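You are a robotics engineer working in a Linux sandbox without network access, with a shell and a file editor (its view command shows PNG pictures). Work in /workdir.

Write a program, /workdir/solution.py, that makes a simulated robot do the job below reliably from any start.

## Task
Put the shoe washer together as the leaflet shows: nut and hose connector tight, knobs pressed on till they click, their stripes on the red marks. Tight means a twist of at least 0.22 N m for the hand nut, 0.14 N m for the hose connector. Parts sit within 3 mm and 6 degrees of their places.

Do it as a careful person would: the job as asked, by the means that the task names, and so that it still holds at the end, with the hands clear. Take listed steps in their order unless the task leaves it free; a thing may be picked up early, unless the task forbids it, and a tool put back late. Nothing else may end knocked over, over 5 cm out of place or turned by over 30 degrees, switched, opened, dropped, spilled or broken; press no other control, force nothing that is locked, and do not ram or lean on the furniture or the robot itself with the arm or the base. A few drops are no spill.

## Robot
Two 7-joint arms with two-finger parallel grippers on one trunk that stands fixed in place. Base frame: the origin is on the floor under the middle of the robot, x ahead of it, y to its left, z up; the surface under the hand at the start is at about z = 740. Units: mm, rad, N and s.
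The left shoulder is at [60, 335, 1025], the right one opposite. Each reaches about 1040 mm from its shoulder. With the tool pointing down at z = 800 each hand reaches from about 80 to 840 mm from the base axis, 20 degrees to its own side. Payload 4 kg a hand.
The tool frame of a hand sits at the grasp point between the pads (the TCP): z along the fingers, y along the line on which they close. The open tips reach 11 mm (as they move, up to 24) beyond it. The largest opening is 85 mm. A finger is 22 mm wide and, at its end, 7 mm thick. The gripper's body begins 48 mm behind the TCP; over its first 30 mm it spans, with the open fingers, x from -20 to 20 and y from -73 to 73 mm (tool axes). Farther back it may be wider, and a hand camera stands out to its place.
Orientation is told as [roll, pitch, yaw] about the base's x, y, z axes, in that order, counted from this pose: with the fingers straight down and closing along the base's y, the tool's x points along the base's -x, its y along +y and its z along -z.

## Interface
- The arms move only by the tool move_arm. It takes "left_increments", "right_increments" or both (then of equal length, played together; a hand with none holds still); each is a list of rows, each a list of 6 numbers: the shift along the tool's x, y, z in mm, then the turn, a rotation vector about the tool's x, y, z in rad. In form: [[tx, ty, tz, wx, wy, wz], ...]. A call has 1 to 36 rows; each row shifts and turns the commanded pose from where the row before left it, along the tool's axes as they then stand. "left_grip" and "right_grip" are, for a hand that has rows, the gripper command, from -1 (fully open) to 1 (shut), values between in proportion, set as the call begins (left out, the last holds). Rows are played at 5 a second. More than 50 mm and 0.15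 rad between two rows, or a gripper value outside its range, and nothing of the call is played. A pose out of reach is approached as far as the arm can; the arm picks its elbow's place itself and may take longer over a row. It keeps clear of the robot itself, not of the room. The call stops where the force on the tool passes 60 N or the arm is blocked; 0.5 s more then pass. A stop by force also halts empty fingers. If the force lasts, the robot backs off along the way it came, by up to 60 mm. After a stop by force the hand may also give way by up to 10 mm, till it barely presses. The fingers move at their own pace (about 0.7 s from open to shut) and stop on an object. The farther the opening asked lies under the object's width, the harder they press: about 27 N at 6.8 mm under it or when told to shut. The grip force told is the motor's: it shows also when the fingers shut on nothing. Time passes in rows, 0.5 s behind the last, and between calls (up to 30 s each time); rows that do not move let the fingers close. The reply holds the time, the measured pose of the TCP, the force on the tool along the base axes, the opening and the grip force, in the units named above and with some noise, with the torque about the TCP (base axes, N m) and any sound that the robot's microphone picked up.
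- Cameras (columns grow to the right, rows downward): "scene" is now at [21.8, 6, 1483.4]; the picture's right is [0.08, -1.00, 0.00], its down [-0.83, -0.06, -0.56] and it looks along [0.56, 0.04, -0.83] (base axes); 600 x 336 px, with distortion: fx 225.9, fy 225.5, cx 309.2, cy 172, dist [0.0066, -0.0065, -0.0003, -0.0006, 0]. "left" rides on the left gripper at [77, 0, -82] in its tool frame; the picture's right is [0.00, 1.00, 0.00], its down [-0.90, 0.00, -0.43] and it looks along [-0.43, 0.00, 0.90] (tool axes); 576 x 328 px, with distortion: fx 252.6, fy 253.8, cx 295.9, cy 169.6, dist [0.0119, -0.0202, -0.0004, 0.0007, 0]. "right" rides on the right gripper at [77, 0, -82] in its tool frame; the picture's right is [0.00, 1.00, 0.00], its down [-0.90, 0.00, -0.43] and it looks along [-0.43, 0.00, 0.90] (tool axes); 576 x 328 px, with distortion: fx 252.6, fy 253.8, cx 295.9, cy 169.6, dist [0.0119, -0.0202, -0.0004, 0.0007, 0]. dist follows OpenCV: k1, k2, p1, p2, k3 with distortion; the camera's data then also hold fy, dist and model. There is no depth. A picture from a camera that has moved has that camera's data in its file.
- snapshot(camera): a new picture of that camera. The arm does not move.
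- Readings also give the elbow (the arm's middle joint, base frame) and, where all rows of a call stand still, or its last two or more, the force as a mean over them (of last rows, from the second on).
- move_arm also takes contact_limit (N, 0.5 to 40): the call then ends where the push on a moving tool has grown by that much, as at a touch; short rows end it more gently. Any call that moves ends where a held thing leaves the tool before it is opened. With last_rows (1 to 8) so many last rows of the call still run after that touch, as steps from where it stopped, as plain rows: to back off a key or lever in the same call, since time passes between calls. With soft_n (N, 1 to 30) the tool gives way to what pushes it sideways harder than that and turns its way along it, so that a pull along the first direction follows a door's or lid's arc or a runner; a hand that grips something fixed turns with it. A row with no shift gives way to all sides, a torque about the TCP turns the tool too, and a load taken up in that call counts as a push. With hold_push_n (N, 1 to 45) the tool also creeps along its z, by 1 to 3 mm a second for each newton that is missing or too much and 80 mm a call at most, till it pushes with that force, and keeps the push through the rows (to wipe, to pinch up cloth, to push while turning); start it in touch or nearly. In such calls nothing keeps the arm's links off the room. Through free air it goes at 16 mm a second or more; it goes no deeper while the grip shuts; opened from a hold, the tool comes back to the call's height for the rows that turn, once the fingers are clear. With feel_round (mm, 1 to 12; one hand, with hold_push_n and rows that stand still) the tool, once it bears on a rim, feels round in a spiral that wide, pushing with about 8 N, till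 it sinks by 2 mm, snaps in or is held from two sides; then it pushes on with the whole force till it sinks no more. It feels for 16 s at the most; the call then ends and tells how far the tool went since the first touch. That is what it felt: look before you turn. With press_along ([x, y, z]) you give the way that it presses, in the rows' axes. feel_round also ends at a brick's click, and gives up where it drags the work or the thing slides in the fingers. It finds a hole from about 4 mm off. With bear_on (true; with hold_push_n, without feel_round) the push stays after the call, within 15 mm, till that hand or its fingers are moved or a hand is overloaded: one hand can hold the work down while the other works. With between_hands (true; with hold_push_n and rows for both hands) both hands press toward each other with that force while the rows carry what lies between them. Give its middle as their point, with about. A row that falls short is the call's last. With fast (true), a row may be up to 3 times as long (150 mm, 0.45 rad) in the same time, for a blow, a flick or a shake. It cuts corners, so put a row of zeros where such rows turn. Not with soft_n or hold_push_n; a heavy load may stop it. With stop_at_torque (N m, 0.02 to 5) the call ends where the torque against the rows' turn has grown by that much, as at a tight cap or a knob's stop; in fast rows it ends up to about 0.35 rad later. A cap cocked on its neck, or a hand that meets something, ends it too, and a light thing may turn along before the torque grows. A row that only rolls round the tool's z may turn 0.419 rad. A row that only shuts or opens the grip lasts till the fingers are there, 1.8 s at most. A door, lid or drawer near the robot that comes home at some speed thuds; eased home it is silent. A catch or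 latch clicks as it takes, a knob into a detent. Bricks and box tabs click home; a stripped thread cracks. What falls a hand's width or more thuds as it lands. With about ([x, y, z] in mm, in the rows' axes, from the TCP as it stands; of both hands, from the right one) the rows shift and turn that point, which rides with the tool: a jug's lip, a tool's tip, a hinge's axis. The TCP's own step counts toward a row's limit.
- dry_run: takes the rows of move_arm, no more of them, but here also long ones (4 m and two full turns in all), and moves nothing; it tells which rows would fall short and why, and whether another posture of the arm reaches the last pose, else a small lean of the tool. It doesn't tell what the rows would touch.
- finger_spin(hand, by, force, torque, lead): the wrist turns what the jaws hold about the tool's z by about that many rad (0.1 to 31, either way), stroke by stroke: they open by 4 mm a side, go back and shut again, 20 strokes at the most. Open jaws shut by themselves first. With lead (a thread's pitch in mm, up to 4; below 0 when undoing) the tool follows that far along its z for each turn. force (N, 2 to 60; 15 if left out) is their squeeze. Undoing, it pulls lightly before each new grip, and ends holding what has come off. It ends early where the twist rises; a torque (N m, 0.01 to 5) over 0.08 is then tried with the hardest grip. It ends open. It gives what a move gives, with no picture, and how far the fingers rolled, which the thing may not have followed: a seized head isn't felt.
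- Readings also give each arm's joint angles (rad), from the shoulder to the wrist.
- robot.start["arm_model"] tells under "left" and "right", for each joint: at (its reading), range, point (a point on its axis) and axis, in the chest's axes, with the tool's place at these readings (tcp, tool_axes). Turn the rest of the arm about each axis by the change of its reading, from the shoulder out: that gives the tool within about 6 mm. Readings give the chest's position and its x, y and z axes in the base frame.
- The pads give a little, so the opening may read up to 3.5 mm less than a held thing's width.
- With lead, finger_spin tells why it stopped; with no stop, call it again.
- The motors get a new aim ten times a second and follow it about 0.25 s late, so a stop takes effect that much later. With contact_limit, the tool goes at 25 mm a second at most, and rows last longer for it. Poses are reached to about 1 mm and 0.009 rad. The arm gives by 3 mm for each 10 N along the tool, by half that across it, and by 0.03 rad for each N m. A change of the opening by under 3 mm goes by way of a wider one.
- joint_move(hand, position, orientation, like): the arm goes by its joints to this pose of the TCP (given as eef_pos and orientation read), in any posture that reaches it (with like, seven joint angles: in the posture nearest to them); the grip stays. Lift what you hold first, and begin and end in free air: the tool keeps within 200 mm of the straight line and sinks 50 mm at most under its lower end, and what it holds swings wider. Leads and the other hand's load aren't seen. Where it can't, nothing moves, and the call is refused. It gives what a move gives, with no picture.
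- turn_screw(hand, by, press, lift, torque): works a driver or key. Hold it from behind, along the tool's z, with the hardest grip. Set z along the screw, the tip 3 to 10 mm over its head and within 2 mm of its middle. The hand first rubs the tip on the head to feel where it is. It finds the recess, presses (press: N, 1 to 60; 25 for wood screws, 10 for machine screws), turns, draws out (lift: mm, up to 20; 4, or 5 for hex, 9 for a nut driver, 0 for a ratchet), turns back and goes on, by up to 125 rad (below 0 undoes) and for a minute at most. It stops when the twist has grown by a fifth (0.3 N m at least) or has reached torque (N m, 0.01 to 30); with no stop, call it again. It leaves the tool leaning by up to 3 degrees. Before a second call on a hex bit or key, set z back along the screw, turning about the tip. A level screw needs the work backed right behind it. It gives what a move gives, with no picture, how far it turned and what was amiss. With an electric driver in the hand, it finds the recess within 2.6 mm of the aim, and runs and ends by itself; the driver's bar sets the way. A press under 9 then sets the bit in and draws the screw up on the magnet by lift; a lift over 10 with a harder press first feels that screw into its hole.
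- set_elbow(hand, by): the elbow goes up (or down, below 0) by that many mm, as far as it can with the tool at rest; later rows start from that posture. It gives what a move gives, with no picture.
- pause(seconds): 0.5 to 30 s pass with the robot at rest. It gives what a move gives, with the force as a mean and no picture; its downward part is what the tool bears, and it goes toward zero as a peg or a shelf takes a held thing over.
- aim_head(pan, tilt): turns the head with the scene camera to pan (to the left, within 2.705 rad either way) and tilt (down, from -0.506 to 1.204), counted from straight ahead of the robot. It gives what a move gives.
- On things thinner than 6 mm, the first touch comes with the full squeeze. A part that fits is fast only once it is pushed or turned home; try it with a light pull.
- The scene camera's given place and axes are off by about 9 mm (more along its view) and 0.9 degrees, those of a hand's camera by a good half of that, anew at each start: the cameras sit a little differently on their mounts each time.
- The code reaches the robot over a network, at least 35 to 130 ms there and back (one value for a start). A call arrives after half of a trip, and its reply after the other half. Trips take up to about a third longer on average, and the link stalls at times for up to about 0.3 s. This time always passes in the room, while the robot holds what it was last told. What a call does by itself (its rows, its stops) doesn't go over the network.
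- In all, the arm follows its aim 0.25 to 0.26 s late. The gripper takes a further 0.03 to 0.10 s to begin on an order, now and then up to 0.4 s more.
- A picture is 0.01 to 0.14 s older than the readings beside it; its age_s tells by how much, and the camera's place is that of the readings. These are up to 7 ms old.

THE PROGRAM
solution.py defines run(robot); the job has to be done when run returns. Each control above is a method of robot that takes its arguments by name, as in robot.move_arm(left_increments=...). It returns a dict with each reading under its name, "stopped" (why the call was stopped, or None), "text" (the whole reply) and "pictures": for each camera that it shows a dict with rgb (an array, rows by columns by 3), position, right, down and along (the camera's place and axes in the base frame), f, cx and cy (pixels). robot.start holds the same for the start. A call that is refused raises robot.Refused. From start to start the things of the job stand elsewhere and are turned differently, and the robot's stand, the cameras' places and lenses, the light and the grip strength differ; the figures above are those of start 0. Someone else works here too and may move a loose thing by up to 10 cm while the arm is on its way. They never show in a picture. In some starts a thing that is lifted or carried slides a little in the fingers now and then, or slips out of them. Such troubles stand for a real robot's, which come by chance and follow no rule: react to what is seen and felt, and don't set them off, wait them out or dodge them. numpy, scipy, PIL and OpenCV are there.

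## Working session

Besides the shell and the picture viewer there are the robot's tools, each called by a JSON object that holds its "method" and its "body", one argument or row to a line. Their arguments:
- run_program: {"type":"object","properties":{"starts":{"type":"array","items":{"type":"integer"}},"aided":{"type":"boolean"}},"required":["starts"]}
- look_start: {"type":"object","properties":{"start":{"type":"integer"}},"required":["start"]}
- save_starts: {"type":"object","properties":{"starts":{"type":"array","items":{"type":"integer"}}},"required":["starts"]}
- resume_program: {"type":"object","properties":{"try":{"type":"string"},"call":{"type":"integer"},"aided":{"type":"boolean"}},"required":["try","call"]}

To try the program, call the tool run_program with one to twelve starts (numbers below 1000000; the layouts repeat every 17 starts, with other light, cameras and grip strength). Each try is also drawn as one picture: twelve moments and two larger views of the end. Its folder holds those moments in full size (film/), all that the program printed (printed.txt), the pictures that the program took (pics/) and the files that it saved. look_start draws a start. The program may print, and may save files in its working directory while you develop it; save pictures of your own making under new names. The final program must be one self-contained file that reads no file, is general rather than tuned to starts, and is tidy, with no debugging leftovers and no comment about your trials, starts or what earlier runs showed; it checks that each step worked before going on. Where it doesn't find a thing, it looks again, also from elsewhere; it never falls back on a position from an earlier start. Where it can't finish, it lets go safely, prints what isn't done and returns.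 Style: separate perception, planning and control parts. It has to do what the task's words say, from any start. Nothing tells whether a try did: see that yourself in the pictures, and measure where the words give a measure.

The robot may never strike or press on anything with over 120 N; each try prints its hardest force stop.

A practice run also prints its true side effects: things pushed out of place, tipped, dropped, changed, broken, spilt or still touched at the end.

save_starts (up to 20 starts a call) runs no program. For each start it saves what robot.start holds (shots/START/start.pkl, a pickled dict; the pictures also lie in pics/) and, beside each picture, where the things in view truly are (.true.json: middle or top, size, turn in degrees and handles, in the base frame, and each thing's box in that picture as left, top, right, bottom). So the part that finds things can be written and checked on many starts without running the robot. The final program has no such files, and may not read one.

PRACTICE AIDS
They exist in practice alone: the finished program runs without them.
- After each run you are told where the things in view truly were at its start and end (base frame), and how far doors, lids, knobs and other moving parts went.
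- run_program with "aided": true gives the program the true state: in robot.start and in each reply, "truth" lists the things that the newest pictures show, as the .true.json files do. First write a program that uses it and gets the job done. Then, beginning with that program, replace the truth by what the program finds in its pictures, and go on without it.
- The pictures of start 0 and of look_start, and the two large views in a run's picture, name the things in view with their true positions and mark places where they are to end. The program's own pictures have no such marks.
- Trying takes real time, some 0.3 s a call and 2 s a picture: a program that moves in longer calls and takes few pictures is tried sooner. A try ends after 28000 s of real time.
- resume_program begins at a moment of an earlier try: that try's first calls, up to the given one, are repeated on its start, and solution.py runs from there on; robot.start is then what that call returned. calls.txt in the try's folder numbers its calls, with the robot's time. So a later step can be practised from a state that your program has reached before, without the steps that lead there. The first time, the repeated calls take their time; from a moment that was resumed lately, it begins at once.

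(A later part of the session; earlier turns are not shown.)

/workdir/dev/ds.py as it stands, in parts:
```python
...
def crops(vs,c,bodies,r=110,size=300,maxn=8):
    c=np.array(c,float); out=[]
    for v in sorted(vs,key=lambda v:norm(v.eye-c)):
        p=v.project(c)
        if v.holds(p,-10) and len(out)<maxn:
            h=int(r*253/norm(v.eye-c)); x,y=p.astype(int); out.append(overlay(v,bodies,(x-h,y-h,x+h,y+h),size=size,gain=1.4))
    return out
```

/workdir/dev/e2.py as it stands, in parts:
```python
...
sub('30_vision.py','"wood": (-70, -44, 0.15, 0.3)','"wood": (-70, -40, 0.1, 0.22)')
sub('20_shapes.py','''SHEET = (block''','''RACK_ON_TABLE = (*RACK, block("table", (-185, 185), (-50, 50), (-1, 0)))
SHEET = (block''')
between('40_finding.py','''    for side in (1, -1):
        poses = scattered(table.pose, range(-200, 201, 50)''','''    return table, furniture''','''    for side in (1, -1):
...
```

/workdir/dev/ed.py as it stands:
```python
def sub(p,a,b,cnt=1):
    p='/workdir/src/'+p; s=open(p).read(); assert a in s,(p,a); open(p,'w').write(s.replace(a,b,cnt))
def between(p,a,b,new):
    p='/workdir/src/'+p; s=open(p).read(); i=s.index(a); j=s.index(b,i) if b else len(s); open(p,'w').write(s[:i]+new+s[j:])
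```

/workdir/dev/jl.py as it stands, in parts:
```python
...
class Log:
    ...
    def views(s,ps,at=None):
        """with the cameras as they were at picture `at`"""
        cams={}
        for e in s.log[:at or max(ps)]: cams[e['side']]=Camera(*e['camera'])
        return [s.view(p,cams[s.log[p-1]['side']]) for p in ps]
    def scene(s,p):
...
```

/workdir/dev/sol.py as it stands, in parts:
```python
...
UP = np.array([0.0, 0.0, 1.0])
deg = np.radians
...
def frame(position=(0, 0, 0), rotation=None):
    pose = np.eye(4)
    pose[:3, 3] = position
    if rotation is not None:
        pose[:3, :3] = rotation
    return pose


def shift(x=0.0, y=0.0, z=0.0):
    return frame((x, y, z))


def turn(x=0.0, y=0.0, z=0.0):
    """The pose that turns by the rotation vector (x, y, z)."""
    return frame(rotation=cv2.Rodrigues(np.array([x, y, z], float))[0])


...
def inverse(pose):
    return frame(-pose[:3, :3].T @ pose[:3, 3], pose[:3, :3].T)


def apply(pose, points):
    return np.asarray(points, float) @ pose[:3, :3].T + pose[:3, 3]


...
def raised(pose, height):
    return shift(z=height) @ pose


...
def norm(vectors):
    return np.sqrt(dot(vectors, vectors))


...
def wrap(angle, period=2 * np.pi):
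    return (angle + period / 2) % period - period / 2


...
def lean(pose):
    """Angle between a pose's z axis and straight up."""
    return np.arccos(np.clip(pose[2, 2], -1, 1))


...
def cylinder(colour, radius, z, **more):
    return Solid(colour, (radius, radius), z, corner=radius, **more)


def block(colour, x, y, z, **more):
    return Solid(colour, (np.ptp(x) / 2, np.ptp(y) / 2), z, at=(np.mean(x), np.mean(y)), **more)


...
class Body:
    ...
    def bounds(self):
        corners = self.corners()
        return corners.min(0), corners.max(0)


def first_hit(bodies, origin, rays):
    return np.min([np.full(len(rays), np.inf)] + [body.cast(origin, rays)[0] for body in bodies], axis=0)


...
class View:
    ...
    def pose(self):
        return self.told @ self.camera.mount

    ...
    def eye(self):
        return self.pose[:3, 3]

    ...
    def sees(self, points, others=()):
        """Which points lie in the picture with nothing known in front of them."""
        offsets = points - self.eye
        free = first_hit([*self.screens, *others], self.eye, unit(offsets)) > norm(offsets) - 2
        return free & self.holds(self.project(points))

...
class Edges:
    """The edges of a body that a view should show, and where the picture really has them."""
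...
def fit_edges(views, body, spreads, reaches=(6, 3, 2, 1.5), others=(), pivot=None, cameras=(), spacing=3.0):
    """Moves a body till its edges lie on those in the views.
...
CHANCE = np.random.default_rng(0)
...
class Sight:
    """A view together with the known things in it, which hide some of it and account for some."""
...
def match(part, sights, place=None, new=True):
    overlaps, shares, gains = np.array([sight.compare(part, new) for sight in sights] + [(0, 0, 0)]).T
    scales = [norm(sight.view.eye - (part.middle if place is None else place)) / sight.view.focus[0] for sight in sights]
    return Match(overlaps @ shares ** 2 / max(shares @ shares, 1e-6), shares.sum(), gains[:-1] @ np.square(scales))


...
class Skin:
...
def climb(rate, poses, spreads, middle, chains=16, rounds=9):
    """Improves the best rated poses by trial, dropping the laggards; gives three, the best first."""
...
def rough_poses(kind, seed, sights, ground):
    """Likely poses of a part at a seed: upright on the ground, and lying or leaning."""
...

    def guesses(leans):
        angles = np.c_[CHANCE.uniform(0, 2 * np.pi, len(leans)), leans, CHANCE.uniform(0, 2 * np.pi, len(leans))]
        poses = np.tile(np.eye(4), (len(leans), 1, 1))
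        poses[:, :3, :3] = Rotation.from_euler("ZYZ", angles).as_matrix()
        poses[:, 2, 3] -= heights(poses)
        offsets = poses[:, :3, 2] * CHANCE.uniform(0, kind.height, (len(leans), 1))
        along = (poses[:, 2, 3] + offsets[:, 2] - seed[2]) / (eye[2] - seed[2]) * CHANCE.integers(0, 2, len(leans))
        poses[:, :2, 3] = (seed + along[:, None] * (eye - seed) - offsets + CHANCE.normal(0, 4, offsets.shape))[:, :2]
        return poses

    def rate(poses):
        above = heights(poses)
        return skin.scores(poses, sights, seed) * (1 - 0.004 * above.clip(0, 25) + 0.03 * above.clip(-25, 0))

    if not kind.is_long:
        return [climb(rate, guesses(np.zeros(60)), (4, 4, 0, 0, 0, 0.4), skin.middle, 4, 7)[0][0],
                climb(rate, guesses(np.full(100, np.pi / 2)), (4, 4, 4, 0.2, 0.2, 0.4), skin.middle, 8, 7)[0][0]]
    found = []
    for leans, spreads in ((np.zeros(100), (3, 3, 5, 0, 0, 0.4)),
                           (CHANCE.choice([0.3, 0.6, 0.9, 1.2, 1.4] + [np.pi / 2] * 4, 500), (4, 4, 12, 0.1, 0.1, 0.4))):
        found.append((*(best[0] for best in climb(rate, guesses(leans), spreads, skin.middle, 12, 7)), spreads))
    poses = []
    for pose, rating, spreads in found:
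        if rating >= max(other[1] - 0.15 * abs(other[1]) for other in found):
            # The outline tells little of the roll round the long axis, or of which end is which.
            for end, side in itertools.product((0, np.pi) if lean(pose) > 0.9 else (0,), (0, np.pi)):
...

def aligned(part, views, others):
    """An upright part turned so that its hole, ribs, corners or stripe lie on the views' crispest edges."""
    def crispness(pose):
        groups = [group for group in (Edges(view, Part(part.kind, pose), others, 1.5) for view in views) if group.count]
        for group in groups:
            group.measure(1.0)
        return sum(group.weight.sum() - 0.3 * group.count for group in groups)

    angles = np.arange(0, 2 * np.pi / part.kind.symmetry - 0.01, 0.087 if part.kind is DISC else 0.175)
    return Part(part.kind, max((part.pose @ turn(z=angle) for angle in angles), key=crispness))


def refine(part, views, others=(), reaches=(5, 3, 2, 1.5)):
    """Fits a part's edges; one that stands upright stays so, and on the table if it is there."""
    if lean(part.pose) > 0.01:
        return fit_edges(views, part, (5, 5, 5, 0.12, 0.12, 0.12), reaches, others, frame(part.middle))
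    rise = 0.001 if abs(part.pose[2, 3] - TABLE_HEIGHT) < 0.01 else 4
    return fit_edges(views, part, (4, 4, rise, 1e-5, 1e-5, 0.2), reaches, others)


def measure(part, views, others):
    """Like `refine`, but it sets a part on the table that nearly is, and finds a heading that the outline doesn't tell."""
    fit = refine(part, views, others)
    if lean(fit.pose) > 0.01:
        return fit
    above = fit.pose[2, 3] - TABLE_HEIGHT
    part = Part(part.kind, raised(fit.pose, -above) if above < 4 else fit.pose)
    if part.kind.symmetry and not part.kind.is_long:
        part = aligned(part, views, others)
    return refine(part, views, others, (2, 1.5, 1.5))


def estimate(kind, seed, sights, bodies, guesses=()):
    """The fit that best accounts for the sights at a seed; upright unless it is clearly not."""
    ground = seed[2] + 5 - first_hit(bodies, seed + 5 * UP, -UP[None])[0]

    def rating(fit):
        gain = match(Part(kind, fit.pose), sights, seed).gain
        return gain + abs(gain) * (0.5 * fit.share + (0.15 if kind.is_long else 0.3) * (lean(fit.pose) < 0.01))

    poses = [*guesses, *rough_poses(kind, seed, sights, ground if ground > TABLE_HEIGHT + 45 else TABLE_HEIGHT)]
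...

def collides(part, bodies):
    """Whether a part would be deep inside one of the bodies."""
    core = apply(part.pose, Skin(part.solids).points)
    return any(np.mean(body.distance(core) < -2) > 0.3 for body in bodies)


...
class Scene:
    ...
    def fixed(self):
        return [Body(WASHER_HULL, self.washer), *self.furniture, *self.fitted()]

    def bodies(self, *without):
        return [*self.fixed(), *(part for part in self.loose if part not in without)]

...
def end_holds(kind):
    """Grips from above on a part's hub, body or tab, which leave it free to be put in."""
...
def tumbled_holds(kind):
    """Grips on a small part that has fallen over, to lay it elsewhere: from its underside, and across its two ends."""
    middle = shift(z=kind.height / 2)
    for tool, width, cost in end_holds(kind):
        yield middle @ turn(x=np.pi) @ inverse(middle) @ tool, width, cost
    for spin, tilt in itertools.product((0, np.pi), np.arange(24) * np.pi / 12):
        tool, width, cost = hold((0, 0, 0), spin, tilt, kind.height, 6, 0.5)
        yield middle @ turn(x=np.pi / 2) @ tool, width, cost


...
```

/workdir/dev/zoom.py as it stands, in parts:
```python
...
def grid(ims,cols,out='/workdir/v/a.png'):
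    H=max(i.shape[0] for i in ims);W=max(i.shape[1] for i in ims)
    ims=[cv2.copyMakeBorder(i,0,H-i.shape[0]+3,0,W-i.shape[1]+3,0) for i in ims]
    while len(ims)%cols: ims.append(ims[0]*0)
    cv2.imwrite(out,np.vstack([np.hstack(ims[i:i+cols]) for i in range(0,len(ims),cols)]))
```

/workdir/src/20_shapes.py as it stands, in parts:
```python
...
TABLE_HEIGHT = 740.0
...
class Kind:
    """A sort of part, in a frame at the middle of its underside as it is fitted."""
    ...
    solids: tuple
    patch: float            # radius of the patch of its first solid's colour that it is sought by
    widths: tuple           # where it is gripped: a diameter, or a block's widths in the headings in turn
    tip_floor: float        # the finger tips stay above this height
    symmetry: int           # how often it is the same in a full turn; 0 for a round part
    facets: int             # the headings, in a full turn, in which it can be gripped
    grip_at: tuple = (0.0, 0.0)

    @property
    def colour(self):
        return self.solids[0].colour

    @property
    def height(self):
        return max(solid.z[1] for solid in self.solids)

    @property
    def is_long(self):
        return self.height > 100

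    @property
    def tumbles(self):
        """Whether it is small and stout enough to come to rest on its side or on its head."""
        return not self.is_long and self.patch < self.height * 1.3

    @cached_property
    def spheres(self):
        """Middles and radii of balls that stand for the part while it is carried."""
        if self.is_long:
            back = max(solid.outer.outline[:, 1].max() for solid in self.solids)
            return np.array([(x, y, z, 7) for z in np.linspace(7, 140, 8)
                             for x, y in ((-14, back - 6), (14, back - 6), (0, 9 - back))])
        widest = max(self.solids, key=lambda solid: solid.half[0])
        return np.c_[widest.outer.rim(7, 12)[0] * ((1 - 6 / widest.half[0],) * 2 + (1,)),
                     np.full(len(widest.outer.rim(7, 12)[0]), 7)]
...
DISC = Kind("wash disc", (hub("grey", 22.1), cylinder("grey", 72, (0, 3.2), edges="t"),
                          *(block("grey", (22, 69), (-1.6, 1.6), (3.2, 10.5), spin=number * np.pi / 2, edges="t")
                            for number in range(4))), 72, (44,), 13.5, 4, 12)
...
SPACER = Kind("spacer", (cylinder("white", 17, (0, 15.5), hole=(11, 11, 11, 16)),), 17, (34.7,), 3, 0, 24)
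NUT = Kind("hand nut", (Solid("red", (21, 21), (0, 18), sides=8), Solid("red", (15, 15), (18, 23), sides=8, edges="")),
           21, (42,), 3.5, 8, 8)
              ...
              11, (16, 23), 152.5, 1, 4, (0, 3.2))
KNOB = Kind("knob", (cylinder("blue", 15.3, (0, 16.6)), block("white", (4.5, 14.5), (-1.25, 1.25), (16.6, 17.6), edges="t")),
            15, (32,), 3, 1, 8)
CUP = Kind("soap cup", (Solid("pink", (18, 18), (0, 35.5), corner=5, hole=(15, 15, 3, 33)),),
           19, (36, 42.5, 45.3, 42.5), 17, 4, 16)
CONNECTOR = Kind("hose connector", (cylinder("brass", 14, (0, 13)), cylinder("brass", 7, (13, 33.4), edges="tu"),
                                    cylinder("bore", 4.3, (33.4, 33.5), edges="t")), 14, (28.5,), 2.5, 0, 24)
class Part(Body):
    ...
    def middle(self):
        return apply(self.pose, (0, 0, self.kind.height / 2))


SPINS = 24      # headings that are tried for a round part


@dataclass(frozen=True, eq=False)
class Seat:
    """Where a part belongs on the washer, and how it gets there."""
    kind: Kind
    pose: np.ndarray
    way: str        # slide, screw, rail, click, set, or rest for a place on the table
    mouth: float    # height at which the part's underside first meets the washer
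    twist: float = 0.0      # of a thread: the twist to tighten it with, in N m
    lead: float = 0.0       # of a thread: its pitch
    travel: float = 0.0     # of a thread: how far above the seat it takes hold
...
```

```bash
cd /workdir/dev; cat ds.py ed.py g1.py lg.sh; ls; ls ../runs | tail -30; cat ../build.py
```

```text
from dv import *
import re
def sdir(n): return glob.glob(f'/workdir/runs/01[01]_start{n}')[0]
def survey(n):
    cams={c:Camera() for c in ('left','right','scene')}; log=pickle.load(open(sdir(n)+'/log.pkl','rb')); out=[]
    fs=[f for f in sorted(glob.glob(sdir(n)+'/pics/*.json')) if '/000_' not in f and 'true' not in f]
    for f,(tag,side,pose,opening,told) in zip(fs,log):
        p=json.load(open(f)); p['rgb']=cv2.imread(f[:-4]+'png')[:,:,::-1].copy()
        v=View(p,cams[side],pose,[Body(finger_solids(round(opening)),pose)]); v.name=f'{len(out)}{side[0]}'; v.side=side; v.tag=tag; v.tool=pose; out.append(v)
    return out,cams
def truth(n):
    T=[]
    for c in ('scene','left','right'):
        for t in json.load(open(f'/workdir/shots/{n}/pics/000_{c}.true.json'))['things']:
            if not any(u['name']==t['name'] and u['centre']==t['centre'] for u in T): T.append(t)
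    return T
def washer_truth(n):
    T=[t for t in truth(n) if t['name']=='shoe washer'][0]; a=deg(T['yaw']+90)
    return frame((T['centre'][0]-31.5*np.cos(a),T['centre'][1]-31.5*np.sin(a),740))@turn(z=a)
def show(vs,s=1,cols=3,gain=1.2): grid([overlay(v,[],'all',s,gain) for v in vs],cols)
np.set_printoptions(precision=2,suppress=True,linewidth=200)
def calibrated(n):
    vs,cams=survey(n); W,c=pickle.load(open('/workdir/dev/cal.pkl','rb'))[n]
    for s in SIDES: cams[s].cast,cams[s].mount,cams[s].level=c[s].cast,c[s].mount,c[s].level
    return vs,cams,W
def mosaic(vs,W,z=740,res=1.5,rx=(-330,560),ry=(-750,800),others=()):
    c=W[:3,3]; X,Y=np.meshgrid(np.arange(rx[1],rx[0],-res),np.arange(ry[1],ry[0],-res),indexing='ij'); P=np.stack([X+c[0],Y+c[1],X*0+z],-1)
    best=np.full(X.shape,1e9); im=np.zeros(X.shape+(3,),np.float32)
    for v in vs:
        px=v.project(P); d=norm((P-v.eye)[...,:2]); ok=v.holds(px)&~((px[...,1]>215)&(abs(px[...,0]-296)>85))&(d<best)
        im[ok]=sample(v.rgb,px)[ok]; best[ok]=d[ok]
    im=np.clip(255*(np.maximum(im[...,::-1],0)/255)**(1/1.3),0,255).astype(np.uint8).copy()
    T=lambda p:(int(round((ry[1]-(p[1]-c[1]))/res)),int(round((rx[1]-(p[0]-c[0]))/res)))
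    for x in range(-300,rx[1],100):
        for y in range(-700,ry[1],100): cv2.circle(im,T(c+(x,y,0)),1,(255,0,255),-1)
        cv2.putText(im,str(x),T(c+(x,ry[1],0)),0,.4,(0,255,255))
    for y in range(-700,ry[1],100): cv2.putText(im,str(y),T(c+(rx[0]+5,y+15,0)),0,.4,(0,255,255))
    return im,T
def starts(n,cams):
    st=pickle.load(open(f'/workdir/shots/{n}/start.pkl','rb'))
    class R: start=st
    out=[]
    for s in SIDES:
        h=Hand(R,s); out.append(View(st['pictures'][s],cams[s],h.pose,[Body(finger_solids(85),h.pose)]))
    return out
def evid(v,colours,s=1):
    pal={'white':(255,255,255),'grey':(128,128,128),'black':(255,0,255),'blue':(255,80,0),'green':(0,255,0),'table':(0,70,0),'pale':(255,255,0),'red':(0,0,255),'pink':(160,120,255),'wood':(0,80,160),'orange':(0,140,255),'yellow':(0,255,255),'brass':(0,200,200)}
    im=np.zeros(v.rgb.shape,np.float32)
    for c in colours: e=v.evidence(c)[...,None]; im=im*(1-e)+e*np.array(pal[c])
    return cv2.resize(im.astype(np.uint8),None,fx=s,fy=s)
NAMES={'spindle spacer':'spacer'}
def truths(n):
    txt=open(sdir(n)+'/printed.txt').read(); T=truth(n); return T
ORDER=((BRUSH,6),(FILTER,2),(RINGS['black'],1),(RINGS['orange'],1),(RINGS['yellow'],1),(DISC,1),(NUT,1),(CUP,1),(CONNECTOR,1),(KNOB,2),(SPACER,2))
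KINDS={k.name:k for k,_ in ORDER}
def world(n):
    vs,cams,W=calibrated(n); table,F=pickle.load(open('/workdir/dev/fur.pkl','rb'))[n][2:]
    parts=[Part(KINDS[k],p) for k,p in pickle.load(open('/workdir/dev/parts.pkl','rb')).get(n,[])]
    return vs,W,table,F,parts
def crops(vs,c,bodies,r=110,size=300,maxn=8):
    c=np.array(c,float); out=[]
    for v in sorted(vs,key=lambda v:norm(v.eye-c)):
        p=v.project(c)
        if v.holds(p,-10) and len(out)<maxn:
            h=int(r*253/norm(v.eye-c)); x,y=p.astype(int); out.append(overlay(v,bodies,(x-h,y-h,x+h,y+h),size=size,gain=1.4))
    return out
def sub(p,a,b,cnt=1):
    p='/workdir/src/'+p; s=open(p).read(); assert a in s,(p,a); open(p,'w').write(s.replace(a,b,cnt))
def between(p,a,b,new):
    p='/workdir/src/'+p; s=open(p).read(); i=s.index(a); j=s.index(b,i) if b else len(s); open(p,'w').write(s[:i]+new+s[j:])
from ds import *
import sys
for n in map(int,sys.argv[1].split(',')):
    vs,W,table,F,parts=world(n); st=pickle.load(open(f'/workdir/shots/{n}/start.pkl','rb'))
    sc=Scene(W); sc.table,sc.furniture,sc.loose=table,F,parts; arms=[Arm(s,st) for s in SIDES]; P=Planner(sc,arms); row=[]; t=time.time()
    for step in sc.steps:
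        while sc.vacant(step):
            seats=sc.vacant(step); k=seats[0].kind
            if not sc.parts(k): row.append(f'{k.name[:5]}:none'); sc.filled[seats[0]]=seats[0].pose; continue
            pl=P.direct_plans(seats); tag=''
            if not pl and sum('RELAY' in r for r in row[-3:])<3: t0=time.time(); pl=P.relay_plans(seats); tag=f'RELAY{time.time()-t0:.0f}s'
            if not pl: row.append(f'{k.name[:5]}:NOPLAN{sc.parts(k)[0].middle.round()}'); sc.filled[seats[0]]=seats[0].pose; sc.loose.remove(sc.parts(k)[0]); continue
            p=pl[0]; sc.loose.remove(p.part); load=Part(k,inverse(p.tool)@p.part.pose)
            pc=P.placings(p.arm,load,p.width,[p.seat],p.tool)
            if not pc: row.append('NOPLACE'); sc.filled[p.seat]=p.seat.pose; continue
            T=W@pc[0].goal@inverse(load.pose)
            r1=next(Room(p.arm,P.obstacles(p.arm)+[p.part],p.opening).routes(p.arm.rest,p.hover),None)
            r2=next(Room(p.arm,P.obstacles(p.arm),p.width,load).routes(lifted(p.tool,[70])[0],raised(T,p.seat.entry+ABOVE_MOUTH)),None)
            row.append(f"{k.name[:5]}{tag}:{p.arm.side[0]}{p.cost:.1f}/{np.degrees(slant(p.tool)):.0f}>{np.degrees(slant(T)):.0f}"+(f'd{pc[0].drop:.0f}' if pc[0].drop else '')+(f"SK{p.width:.0f}" if k is CUP and p.width>37 else "")+('n' if p.opening<p.width+15 else '')+('' if r1 is not None else 'NOR1')+('' if r2 is not None else 'NOR2')+(f'w{p.width:.0f}z{(inverse(p.part.pose)@p.tool)[2,3]:.0f}@{T[:2,3].round()}{"lie" if lean(p.seat.pose)>1 else ""}' if tag else ''))
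            if tag: sc.loose.append(Part(k,W@pc[0].goal))
            else: sc.filled[p.seat]=pc[0].goal
    print(n,round(time.time()-t),' '.join(r for r in row if any(c.isupper() for c in r) or float(r.split(':')[1][1:4])>2.3 and r[:4]!='wash'),flush=True)
#!/bin/bash
grep -v -E "washer  share|dry run|stroke|tighten|again  ${2:+|$2}" /workdir/runs/$1/printed.txt | sed -E 's/ r[0-9]+ c[0-9]+//; s/doubt=\[[^]]*\]//' | cut -c1-${3:-190}
a.pkl
b.pkl
ba.py
c1.py
c2.py
c3.py
c4.py
c5.py
c6.py
c7.py
c8.py
cal.pkl
cal004.npy
cal005r.npy
col.pkl
col.py
d1.py
d2.py
d3.py
debug.py
ds.py
dv.py
e1.py
e2.py
e3.py
e4.py
ed.py
el.py
f1.py
f2.py
f3.py
f4.py
f5.py
fake.py
fur.pkl
g1.py
g2.py
held.pkl
held2.pkl
jl.py
k1.py
lg.sh
log.pkl
m1.py
m2.py
m3.py
m4.py
mounts0.pkl
o1.txt
o2.txt
p1.py
p2.py
p3.py
parts.pkl
pb2.py
probe_base.py
q1.py
q2.py
q3.py
q4.py
q5.py
q6.py
q7.py
q8.py
q9.py
r1.py
s1.py
sb.sh
sheet.py
sol.py
t.py
t1.py
t2.py
t3.py
t4.py
t5.py
test_elbow.py
test_unwind.py
washer.pkl
zoom.py
015_start0
016_start18
016_start19
016_start20
016_start21
016_start22
016_start23
016_start24
016_start25
016_start27
016_start28
016_start29
016_start31
018_start100
018_start101
018_start102
018_start103
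018_start104
018_start111
018_start113
018_start115
019_start113
020_start205
020_start206
020_start207
020_start208
020_start209
020_start210
020_start211
020_start215
import glob,sys,os
os.chdir('/workdir')
parts=[open(f).read().strip('\n') for f in sorted(glob.glob('src/*.py'))]
code='\n\n\n'.join(parts)+'\n'
debug=open('dev/debug.py').read()
open('dev/sol.py','w').write(code+'\n\n'+debug)
extra=''.join('\n\n'+open(f).read() for f in sys.argv[1:] if f[0]!='-')
if '-f' in sys.argv: open('solution.py','w').write(''.join(l.replace(' as refusal:  #NAME',':') for l in code.splitlines(True) if not l.rstrip().endswith('#DEBUG')))
elif '-n' not in sys.argv: open('solution.py','w').write(code+'\n\n'+debug+extra)
```

```bash
cd /workdir/dev; export OMP_NUM_THREADS=1 OPENBLAS_NUM_THREADS=1; grep -n "p10[89] \|p11[0-9] \|p12[0-3] " ../runs/020_start209/printed.txt | cut -c1-200 | head -50
```

```text
315:t1555 r2806 c860 p110 found knob @[277.6, -135.8, 763.8] yaw -11.4 lean 132 m=[0.80 2.36 0.52]
316:t1582 r2825 c867 p111 STOP @[180.2, -126.0, 950.3] yaw -128.6 lean 142 text=time: 1582.3 left_eef_pos: [380.5, 604.9, 1119.0] left_orientation: [-0.001, 0.201, 3.14] left_ft_force: [-0.1, 0.1, 0.7
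317:t1582 r2825 c867 p111 no way @[195.0, -99.7, 862.7] yaw -128.6 lean 142 side=right q=[-0.56 -0.70 -1.69 2.12 -0.04 1.07 2.95]
318:t1582 r2825 c867 p111 UNWIND @[180.2, -126.0, 950.3] yaw -128.6 lean 142 side=right q=[-0.56 -0.70 -1.69 2.12 -0.04 1.07 2.95]
319:t1599 r2834 c871 p111 unwound @[307.1, -20.8, 1096.3] yaw 51.4 lean 179 q=[0.76 0.21 -0.18 1.47 0.05 1.47 -0.04]
320:t1610 r2842 c875 p112 reassess knob @[269.8, -126.5, 760.7] yaw -92.1 lean 116 share=0.50 overlap=0.84 moved=[12.57 1.52]
321:t1643 r2865 c884 p114 reassess knob @[280.6, -126.8, 740.0] yaw 4.7 lean 0 share=0.50 overlap=0.72 moved=[23.36 2.94]
323:t1672 r2882 c891 p114 plan knob @[275.5, -132.9, 769.0] yaw -130.3 lean 153 side=left cost=2.31 slant=27.00 opening=54.00 seat=[190.00 36.00 235.00] way=click
324:t1672 r2883 c892 p115 confirm knob @[279.7, -126.0, 740.0] yaw 95.2 lean 0 share=0.35 overlap=0.69 views=1.00 moved=[-0.86 0.79 0.00 0.00 -0.00 90.03]
325:t1705 r2905 c902 p117 reassess knob @[274.5, -131.9, 762.5] yaw 116.3 lean 143 share=0.45 overlap=0.79 moved=[23.87 2.92]
327:t1745 r2930 c912 p119 reassess knob @[274.4, -131.8, 762.5] yaw 116.3 lean 145 share=0.46 overlap=0.80 moved=[0.12 0.04]
329:t1784 r2957 c922 p121 reassess knob @[269.7, -126.5, 760.6] yaw -1.8 lean 116 share=0.54 overlap=0.86 moved=[7.38 2.05]
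331:t1817 r2979 c931 p123 reassess knob @[269.6, -124.9, 758.2] yaw 6.9 lean 116 share=0.59 overlap=0.79 moved=[2.82 0.08]
333:t1817 r2979 c931 p123 SKIP STEP  
334:t1839 r2992 c935 p123 plan soap cup @[582.8, -333.5, 782.2] yaw -115.3 lean 166 side=right cost=0.72 slant=14.00 opening=58.00 seat=[190.00 -33.00 235.00] way=set
```

```bash
cd /workdir/dev; export OMP_NUM_THREADS=1 OPENBLAS_NUM_THREADS=1; cat dv.py | head -60; python3 - <<'E'
from jl import *
L=Log(20,209)
vs=L.views(list(range(108,124)))
c=np.array([273,-128,755.])
ims=crops(vs,c,[],r=35,size=300,maxn=12)
grid(ims,4)
E
```

```text
from sol import *
import glob,json,pickle,time
from zoom import grid
def rundir(run): return glob.glob(f'/workdir/runs/{int(run):03d}_*')[0]
def loadv(run,cams=None):
    cams=cams or {c:Camera() for c in ('left','right','scene')}; out={}
    for f in sorted(glob.glob(f'{rundir(run)}/pics/*.json')):
        if 'true' in f: continue
        p=json.load(open(f)); p['rgb']=cv2.imread(f[:-4]+'png')[:,:,::-1].copy()
        n,c=f.split('/')[-1][:-5].split('_'); n=int(n)
        v=View(p,cams[c],shift(*-np.array({'left':(0.1,0.27,-1.6),'right':(1.14,-0.23,-0.5),'scene':(0,0,0)}[c]))@frame(p['position'],np.array([p[k] for k in ('right','down','along')]).T)@inverse(CAMERA_ON_TOOL)); v.name=f'{n}{c[0]}'; v.side=c; out[n if n else c]=v
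    return out,cams
def overlay(v,bodies,box=None,s=3,gain=1.3,others=(),pad=12,spacing=2.0,reach=None,size=None):
    Es=[Edges(v,b,others,spacing) for b in bodies]
    if box is None:
        px=np.vstack([v.project(b.corners()) for b in bodies]); lo=np.clip(px.min(0)-pad,0,v.size-20).astype(int); hi=np.clip(px.max(0)+pad,lo+10,v.size).astype(int); box=(*lo,*hi)
    if box=='all': box=(0,0,*v.size)
    x0,y0,x1,y1=box
    if size: s=size/max(x1-x0,y1-y0)
    M=np.array([[s,0,(0.5-x0)*s-0.5],[0,s,(0.5-y0)*s-0.5]],float)
    im=cv2.warpAffine(v.rgb[:,:,::-1].copy(),M,(int((x1-x0)*s),int((y1-y0)*s)),flags=cv2.INTER_CUBIC)
    im=np.clip(255*(np.maximum(im,0)/255.)**(1/gain),0,255).astype(np.uint8)
    T=lambda p:tuple(np.round(((np.array(p)-[x0,y0]+0.5)*s-0.5)*16).astype(int).tolist())
    for E in Es:
        if not E.count: continue
        for p,t in zip(E.pixels,E.tangent): cv2.line(im,T(p-t*.4),T(p+t*.4),(255,0,255),1,cv2.LINE_AA,4)
        if reach:
            E.measure(reach)
            for p,w in zip(E.found,E.weight):
                if w>.1: cv2.circle(im,T(p),12,(0,255,255),-1,cv2.LINE_AA,4)
    cv2.putText(im,getattr(v,'name',''),(2,12),0,.45,(0,255,255),1)
    return im
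def ps(T): return f'{np.round(T[:3,3],2).tolist()} yaw {np.degrees(heading(T)):.2f} lean {np.degrees(lean(T)):.1f}'
def fitdims(views,make,params,free,pose,spreads,cameras=(),iters=6,others=(),reaches=None,spacing=2.0):
    """offline: fit shape parameters too (edge points follow the solids' corners)"""
    params=dict(params)
    for it in range(iters):
        solids=make(params)
        reach=(reaches or [3,2,2,2,1.5,1.5,1.5,1.5,1.5])[it]
        pose=fit_edges(views,Body(solids,pose),spreads,(reach,),others=others,cameras=cameras).pose
        if reach>2: continue
        gs=[g for g in (Edges(v,Body(solids,pose),others,spacing) for v in views) if g.count]
        for g in gs: g.measure(reach)
        def dense(sol,eye):
            return [s.edge_points(eye,0.1) for s in sol]
        from scipy.spatial import cKDTree
        D=[]
        for g in gs:
            eye=apply(inverse(pose),g.view.eye); base=dense(solids,eye)
            own=np.concatenate([np.full(len(p),i) for i,(p,_) in enumerate(base)]); P=np.vstack([p for p,_ in base])
            d0,i0=cKDTree(P).query(g.local); dl=[]
            for k in free:
                q=dict(params); q[k]+=0.3; alt=dense(make(q),eye); d=np.zeros_like(g.local)
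                for i in np.unique(own[i0]):
                    m=own[i0]==i
                    if len(alt[i][0])==len(base[i][0]) and np.allclose(alt[i][0],base[i][0]): continue
                    _,j=cKDTree(alt[i][0]).query(g.local[m]); dd=alt[i][0][j]-P[i0[m]]; t=alt[i][1][j]; d[m]=(dd-t*dot(dd,t)[:,None])/0.3
                dl.append(d)
            D.append(np.array(dl))
        pv=frame(pose[:3,3]); nc=6+6*len(cameras)
```

View /workdir/v/a.png

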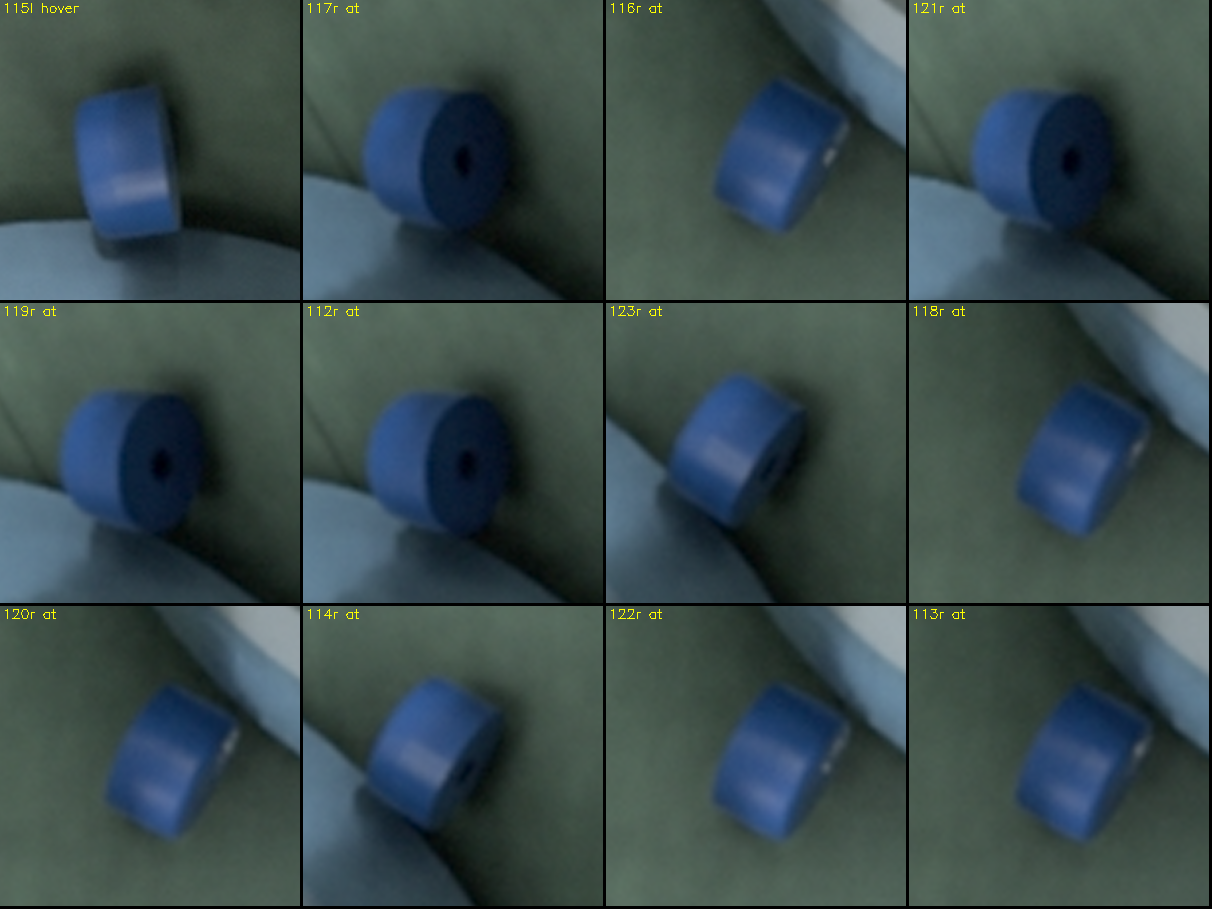

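```bash
cd /workdir/dev; export OMP_NUM_THREADS=1 OPENBLAS_NUM_THREADS=1; python3 - <<'E'
from ed import *
sub('20_shapes.py','''KNOB = Kind("knob", (cylinder("blue", 15.3, (0, 16.6)), block("white", (4.5, 14.5), (-1.25, 1.25), (16.6, 17.6), edges="t")),
            15, (32,), 3, 1, 8)''','''KNOB = Kind("knob", (cylinder("blue", 15.3, (0, 16.6)), cylinder("bore", 3.6, (-0.05, 0), edges="b"),
                     block("white", (4.5, 14.5), (-1.25, 1.25), (16.6, 17.6), edges="t")), 15, (32,), 3, 1, 8)''')
sub('20_shapes.py','''    @cached_property
    def spheres(self):''','''    @property
    def flip(self):
        """The turn about its middle that swaps its two ends."""
        return shift(z=self.height) @ turn(x=np.pi)

    @cached_property
    def spheres(self):''')
sub('20_shapes.py','''        return apply(self.pose, (0, 0, self.kind.height / 2))
''','''        return apply(self.pose, (0, 0, self.kind.height / 2))

    @property
    def is_upright(self):
        return lean(self.pose) < 0.01

    @property
    def is_level(self):
        """Whether it is upright or, being one that tumbles, squarely on its side or its head."""
        return self.is_upright or self.kind.tumbles and abs(wrap(lean(self.pose), np.pi / 2)) < 0.01

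    @property
    def above_table(self):
        return self.bounds[0][2] - TABLE_HEIGHT
''')
sub('60_grasps.py','''    middle = shift(z=kind.height / 2)
    for tool, width, cost in end_holds(kind):
        yield middle @ turn(x=np.pi) @ inverse(middle) @ tool, width, cost
''','''    for tool, width, cost in end_holds(kind):
        yield kind.flip @ tool, width, cost
''')
sub('60_grasps.py','yield middle @ turn(x=np.pi / 2) @ tool, width, cost','yield shift(z=kind.height / 2) @ turn(x=np.pi / 2) @ tool, width, cost')
sub('40_finding.py','''    def guesses(leans):
        angles = np.c_[CHANCE.uniform(0, 2 * np.pi, len(leans)), leans, CHANCE.uniform(0, 2 * np.pi, len(leans))]''','''    def guesses(leans, rolls=2 * np.pi):
        angles = np.c_[CHANCE.uniform(0, 2 * np.pi, len(leans)), leans, CHANCE.uniform(0, rolls, len(leans))]''')
sub('40_finding.py','''        return [climb(rate, guesses(np.zeros(60)), (4, 4, 0, 0, 0, 0.4), skin.middle, 4, 7)[0][0],
                climb(rate, guesses(np.full(100, np.pi / 2)), (4, 4, 4, 0.2, 0.2, 0.4), skin.middle, 8, 7)[0][0]]
''','''        upright = climb(rate, guesses(np.zeros(60)), (4, 4, 0, 0, 0, 0.4), skin.middle, 4, 7)[0][0]
        leaning = climb(rate, guesses(np.full(100, np.pi / 2)), (4, 4, 4, 0.2, 0.2, 0.4), skin.middle, 8, 7)[0][0]
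        if not kind.tumbles:
            return [upright, leaning]
        lying = climb(rate, guesses(np.full(100, np.pi / 2), 0), (0, 4, 4, 0.4, 0, 0), skin.middle, 8, 7)[0][0]
        return [upright, leaning, lying, *(pose @ kind.flip for pose in (upright, lying) if kind is not SPACER)]
''')
between('40_finding.py','def aligned(','def collides(','''def aligned(part, views, others):
    """A part turned about its axis so that its hole, ribs, corners or stripe lie on the views' crispest edges."""
    def crispness(pose):
        groups = [group for group in (Edges(view, Part(part.kind, pose), others, 1.5) for view in views) if group.count]
        for group in groups:
            group.measure(1.0)
        return sum(group.weight.sum() - 0.3 * group.count for group in groups)

    angles = np.arange(0, 2 * np.pi / part.kind.symmetry - 0.01, 0.087 if part.kind is DISC else 0.175)
    return Part(part.kind, max((part.pose @ turn(z=angle) for angle in angles), key=crispness))


def refine(part, views, others=(), reaches=(5, 3, 2, 1.5)):
    """Fits a part's edges; one that is level stays so, and on the table if it is there."""
    rise = 0.001 if abs(part.above_table) < 0.1 else 4
    spreads = (4, 4, rise, 1e-5, 1e-5, 0.2) if part.is_level else (5, 5, 5, 0.12, 0.12, 0.12)
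    return fit_edges(views, part, spreads, reaches, others, frame(part.middle))


def measure(part, views, others):
    """Like `refine`, but it sets a part on the table that nearly is, and finds a heading that the outline doesn't tell."""
    fit = refine(part, views, others)
    part = Part(part.kind, fit.pose)
    if not part.is_level:
        return fit
    if part.above_table < 4:
        part.pose = raised(part.pose, -part.above_table)
    if part.kind.symmetry and not part.kind.is_long:
        part = aligned(part, views, others)
    return refine(part, views, others, (2, 1.5, 1.5))


def estimate(kind, seed, sights, bodies, guesses=()):
    """The fit that best accounts for the sights at a seed; level unless it clearly isn't, and rather upright."""
    ground = seed[2] + 5 - first_hit(bodies, seed + 5 * UP, -UP[None])[0]

    def rating(fit):
        part = Part(kind, fit.pose)
        gain = match(part, sights, seed).gain
        if "RATE" in globals(): RATE.append((round(np.degrees(lean(fit.pose))), round(np.degrees(np.arctan2(*fit.pose[1::-1, 2]))), round(gain), round(fit.share, 2)))  #DEBUG
        return gain + abs(gain) * (0.5 * fit.share + (0.1 if kind.is_long else 0.25) * part.is_level + 0.05 * part.is_upright)

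    poses = [*guesses, *rough_poses(kind, seed, sights, ground if ground > TABLE_HEIGHT + 45 else TABLE_HEIGHT)]
    return max((measure(Part(kind, pose), [sight.view for sight in sights[:4]], bodies) for pose in poses), key=rating)


''')
E
cd ..; python3 build.py -n; cd dev; cat > h1.py <<'E'
from jl import *
import sol
sol.RATE=[]
def test(L,ps,kind,c,show=None):
    vs=L.views(ps); sc=L.scene(max(ps)); bodies=[b for b in sc.bodies() if not (isinstance(b,Part) and b.kind is kind and norm(b.middle-c)<40)]
    sol.RATE.clear(); t=time.time(); S=[Sight(v,bodies) for v in vs]
    fit=estimate(kind,np.array(c,float),S,bodies); P=Part(kind,fit.pose)
    print(ps,kind.name,P.middle.round(1),'lean',round(np.degrees(lean(fit.pose))),'ax',fit.pose[:3,2].round(2),[tuple(float(x) if isinstance(x,float) else int(x) for x in r) for r in sol.RATE],f'{time.time()-t:.1f}s',flush=True)
    if show is not None: show+=crops(vs,c,[P],r=35,size=200,maxn=4)
    return P
if __name__=='__main__':
    ims=[]
    L=Log(20,209)
    for ps_ in ([108,109,110],[111,112],[113,114],[116,117],[118,119],[122,123],[115],[111,112,113,114]): test(L,ps_,KNOB,[273,-128,755.],ims)
    L=Log(18,102)
    for p in range(38,46): print(p,L.log[p-1]['tag'],[(k,q[:3,3].round(),round(np.degrees(lean(q)))) for k,q in L.log[p-1]['loose'] if k=='spacer'])
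    grid(ims,6)
E
python3 h1.py
```

```text
[108, 109, 110] knob [ 278.  -129.1  755.3] lean 90 ax [ 0.91 -0.42 -0.  ] [(0, -50, 1623, 0.45), (131, 98, 2228, 0.51), (90, 154, 2238, 0.75), (180, 32, 1755, 0.45), (90, -25, 2286, 0.77)] 1.6s
[111, 112] knob [ 278.9 -130.   755.3] lean 90 ax [ 0.88 -0.48 -0.  ] [(0, -103, 1059, 0.38), (119, -24, 1469, 0.43), (90, -28, 1436, 0.72), (180, 97, 1149, 0.35), (90, 152, 1434, 0.61)] 1.1s
[113, 114] knob [ 277.8 -129.   755.3] lean 90 ax [-0.88  0.48 -0.  ] [(0, -99, 1034, 0.41), (139, -24, 1038, 0.36), (90, -29, 1271, 0.67), (180, 177, 1058, 0.42), (90, 151, 1295, 0.63)] 1.1s
[116, 117] knob [ 278.9 -129.8  755.3] lean 90 ax [ 0.88 -0.47 -0.  ] [(0, 94, 1003, 0.4), (116, -21, 1480, 0.53), (90, -28, 1435, 0.7), (180, 91, 1017, 0.3), (90, 152, 1398, 0.61)] 1.1s
[118, 119] knob [ 278.9 -129.8  755.3] lean 90 ax [ 0.88 -0.47 -0.  ] [(0, 57, 931, 0.31), (133, 48, 1351, 0.42), (90, -28, 1410, 0.7), (180, 48, 1035, 0.32), (90, 152, 1394, 0.64)] 1.1s
[122, 123] knob [ 277.6 -129.1  755.3] lean 90 ax [-0.88  0.48 -0.  ] [(0, -177, 1001, 0.42), (126, 44, 1148, 0.51), (90, -29, 1261, 0.7), (180, -49, 1036, 0.46), (90, 151, 1281, 0.68)] 1.1s
[115] knob [ 282.5 -125.1  748.8] lean 0 ax [-0.  0.  1.] [(0, 178, 512, 0.33), (109, 62, 526, 0.43), (90, 59, 447, 0.47), (180, -58, 520, 0.34), (90, -124, 451, 0.31)] 0.6s
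[111, 112, 113, 114] knob [ 278.6 -129.7  755.3] lean 90 ax [ 0.88 -0.47 -0.  ] [(0, -17, 2078, 0.38), (146, 21, 2343, 0.43), (90, -28, 2757, 0.73), (180, -140, 2202, 0.42), (90, 152, 2713, 0.67)] 2.3s
38 at []
39 at []
40 at [('spacer', array([772.,  43., 757.]), 94)]
41 at [('spacer', array([772.,  43., 757.]), 94)]
42 at [('spacer', array([770.,  59., 757.]), 86)]
43 at [('spacer', array([770.,  59., 757.]), 86)]
44 hover [('spacer', array([770.,  59., 756.]), 86)]
45 held []
```

```bash
cd /workdir/dev; export OMP_NUM_THREADS=1 OPENBLAS_NUM_THREADS=1; cat > h2.py <<'E'
from jl import *
def crisp(kind,pose,views,others):
    groups = [group for group in (Edges(view, Part(kind, pose), others, 1.5) for view in views) if group.count]
    for group in groups: group.measure(1.0)
    return sum(group.weight.sum() - 0.3 * group.count for group in groups)
def both(P,views,others):
    k=P.kind; an=np.arange(0,2*np.pi/(k.symmetry or 99)-0.01,0.175)
    return [round(max(crisp(k,P.pose@e@turn(z=a),views,others) for a in an)) for e in (np.eye(4),k.flip)]
if __name__=='__main__':
  for run,st in ((20,205),(20,206),(20,207),(20,209),(20,211),(18,100),(18,103),(18,111)):
    L=Log(run,st); n0=next(i for i,e in enumerate(L.log) if e['loose']); sc=L.scene(n0+1)
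    vs=L.views(list(range(1,n0+1)),n0+1); row=[]
    for P in sc.loose:
        if P.kind in (KNOB,CUP,NUT,CONNECTOR):
            b=sc.bodies(P); near=sorted([v for v in vs if v.sees(P.middle[None],b)[0]],key=lambda v:norm(v.eye-P.middle))[:4]
            hov=[i+1 for i,e in enumerate(L.log) if e['tag']=='hover' and norm(e['pose'][:3,3]-P.middle)<115 and any(k==P.kind.name and norm(q[:3,3]-P.pose[:3,3])<5 for k,q in e['loose'])][-1:]
            h=''
            if hov:
                v=L.views(hov); Q=Part(P.kind,refine(P,v,b).pose); h=both(Q,v,b)
            row.append(f'{P.kind.name[:4]}{both(P,near,b)}{h}')
    print(st,*row,flush=True)
  L=Log(20,209); P=Part(KNOB,frame((278.6,-129.7,755.3))@turn(z=deg(-28))@turn(y=np.pi/2)@shift(z=-8.8))
  for ps_ in ([108,109,110],[111,112],[113,114],[116,117],[122,123],[111,112,113,114]):
    v=L.views(ps_); b=L.scene(110).fixed(); print(ps_,both(Part(KNOB,refine(P,v,b).pose),v,b))
E
python3 h2.py
```

```text
205 hand[144, 65][108, 8] soap[230, 158][30, 30] hose[146, -15][74, -23] knob[118, 98][40, 25] knob[77, 65][40, 22]
206 hand[95, 57][108, 8] hose[131, 10][100, -14] knob[90, 78][55, 41] knob[120, 110][63, 38]
207 hand[161, 54][97, -7] soap[219, 151] hose[101, 18][71, -7] knob[100, 80][45, 31] knob[61, 48][54, 40]
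209 hand[146, 52][92, 9] soap[209, 134][141, 94] hose[146, -9][104, -22] knob[144, 124][49, 37] knob[108, 94][52, 38]
211 hand[180, 69][97, 2] soap[225, 147][119, 69] hose[131, 1][93, -14] knob[114, 95][71, 45] knob[65, 58][41, 26]
100 hand[187, 67][80, -3] soap[174, 115] hose[138, -19][64, -4] knob[112, 94][45, 37] knob[121, 106][58, 36]
103 hand[169, 76][113, 14] soap[220, 149] hose[129, -12][63, -17] knob[132, 108][79, 63] knob[69, 51][15, 1]
111 hand[133, 59][106, 7] soap[220, 148][126, 77] hose[144, -10][93, -22] knob[127, 101][64, 46] knob[101, 80][67, 47]
[108, 109, 110] [52, 39]
[111, 112] [48, 14]
[113, 114] [46, -5]
[116, 117] [60, 22]
[122, 123] [54, 4]
[111, 112, 113, 114] [95, 10]
```

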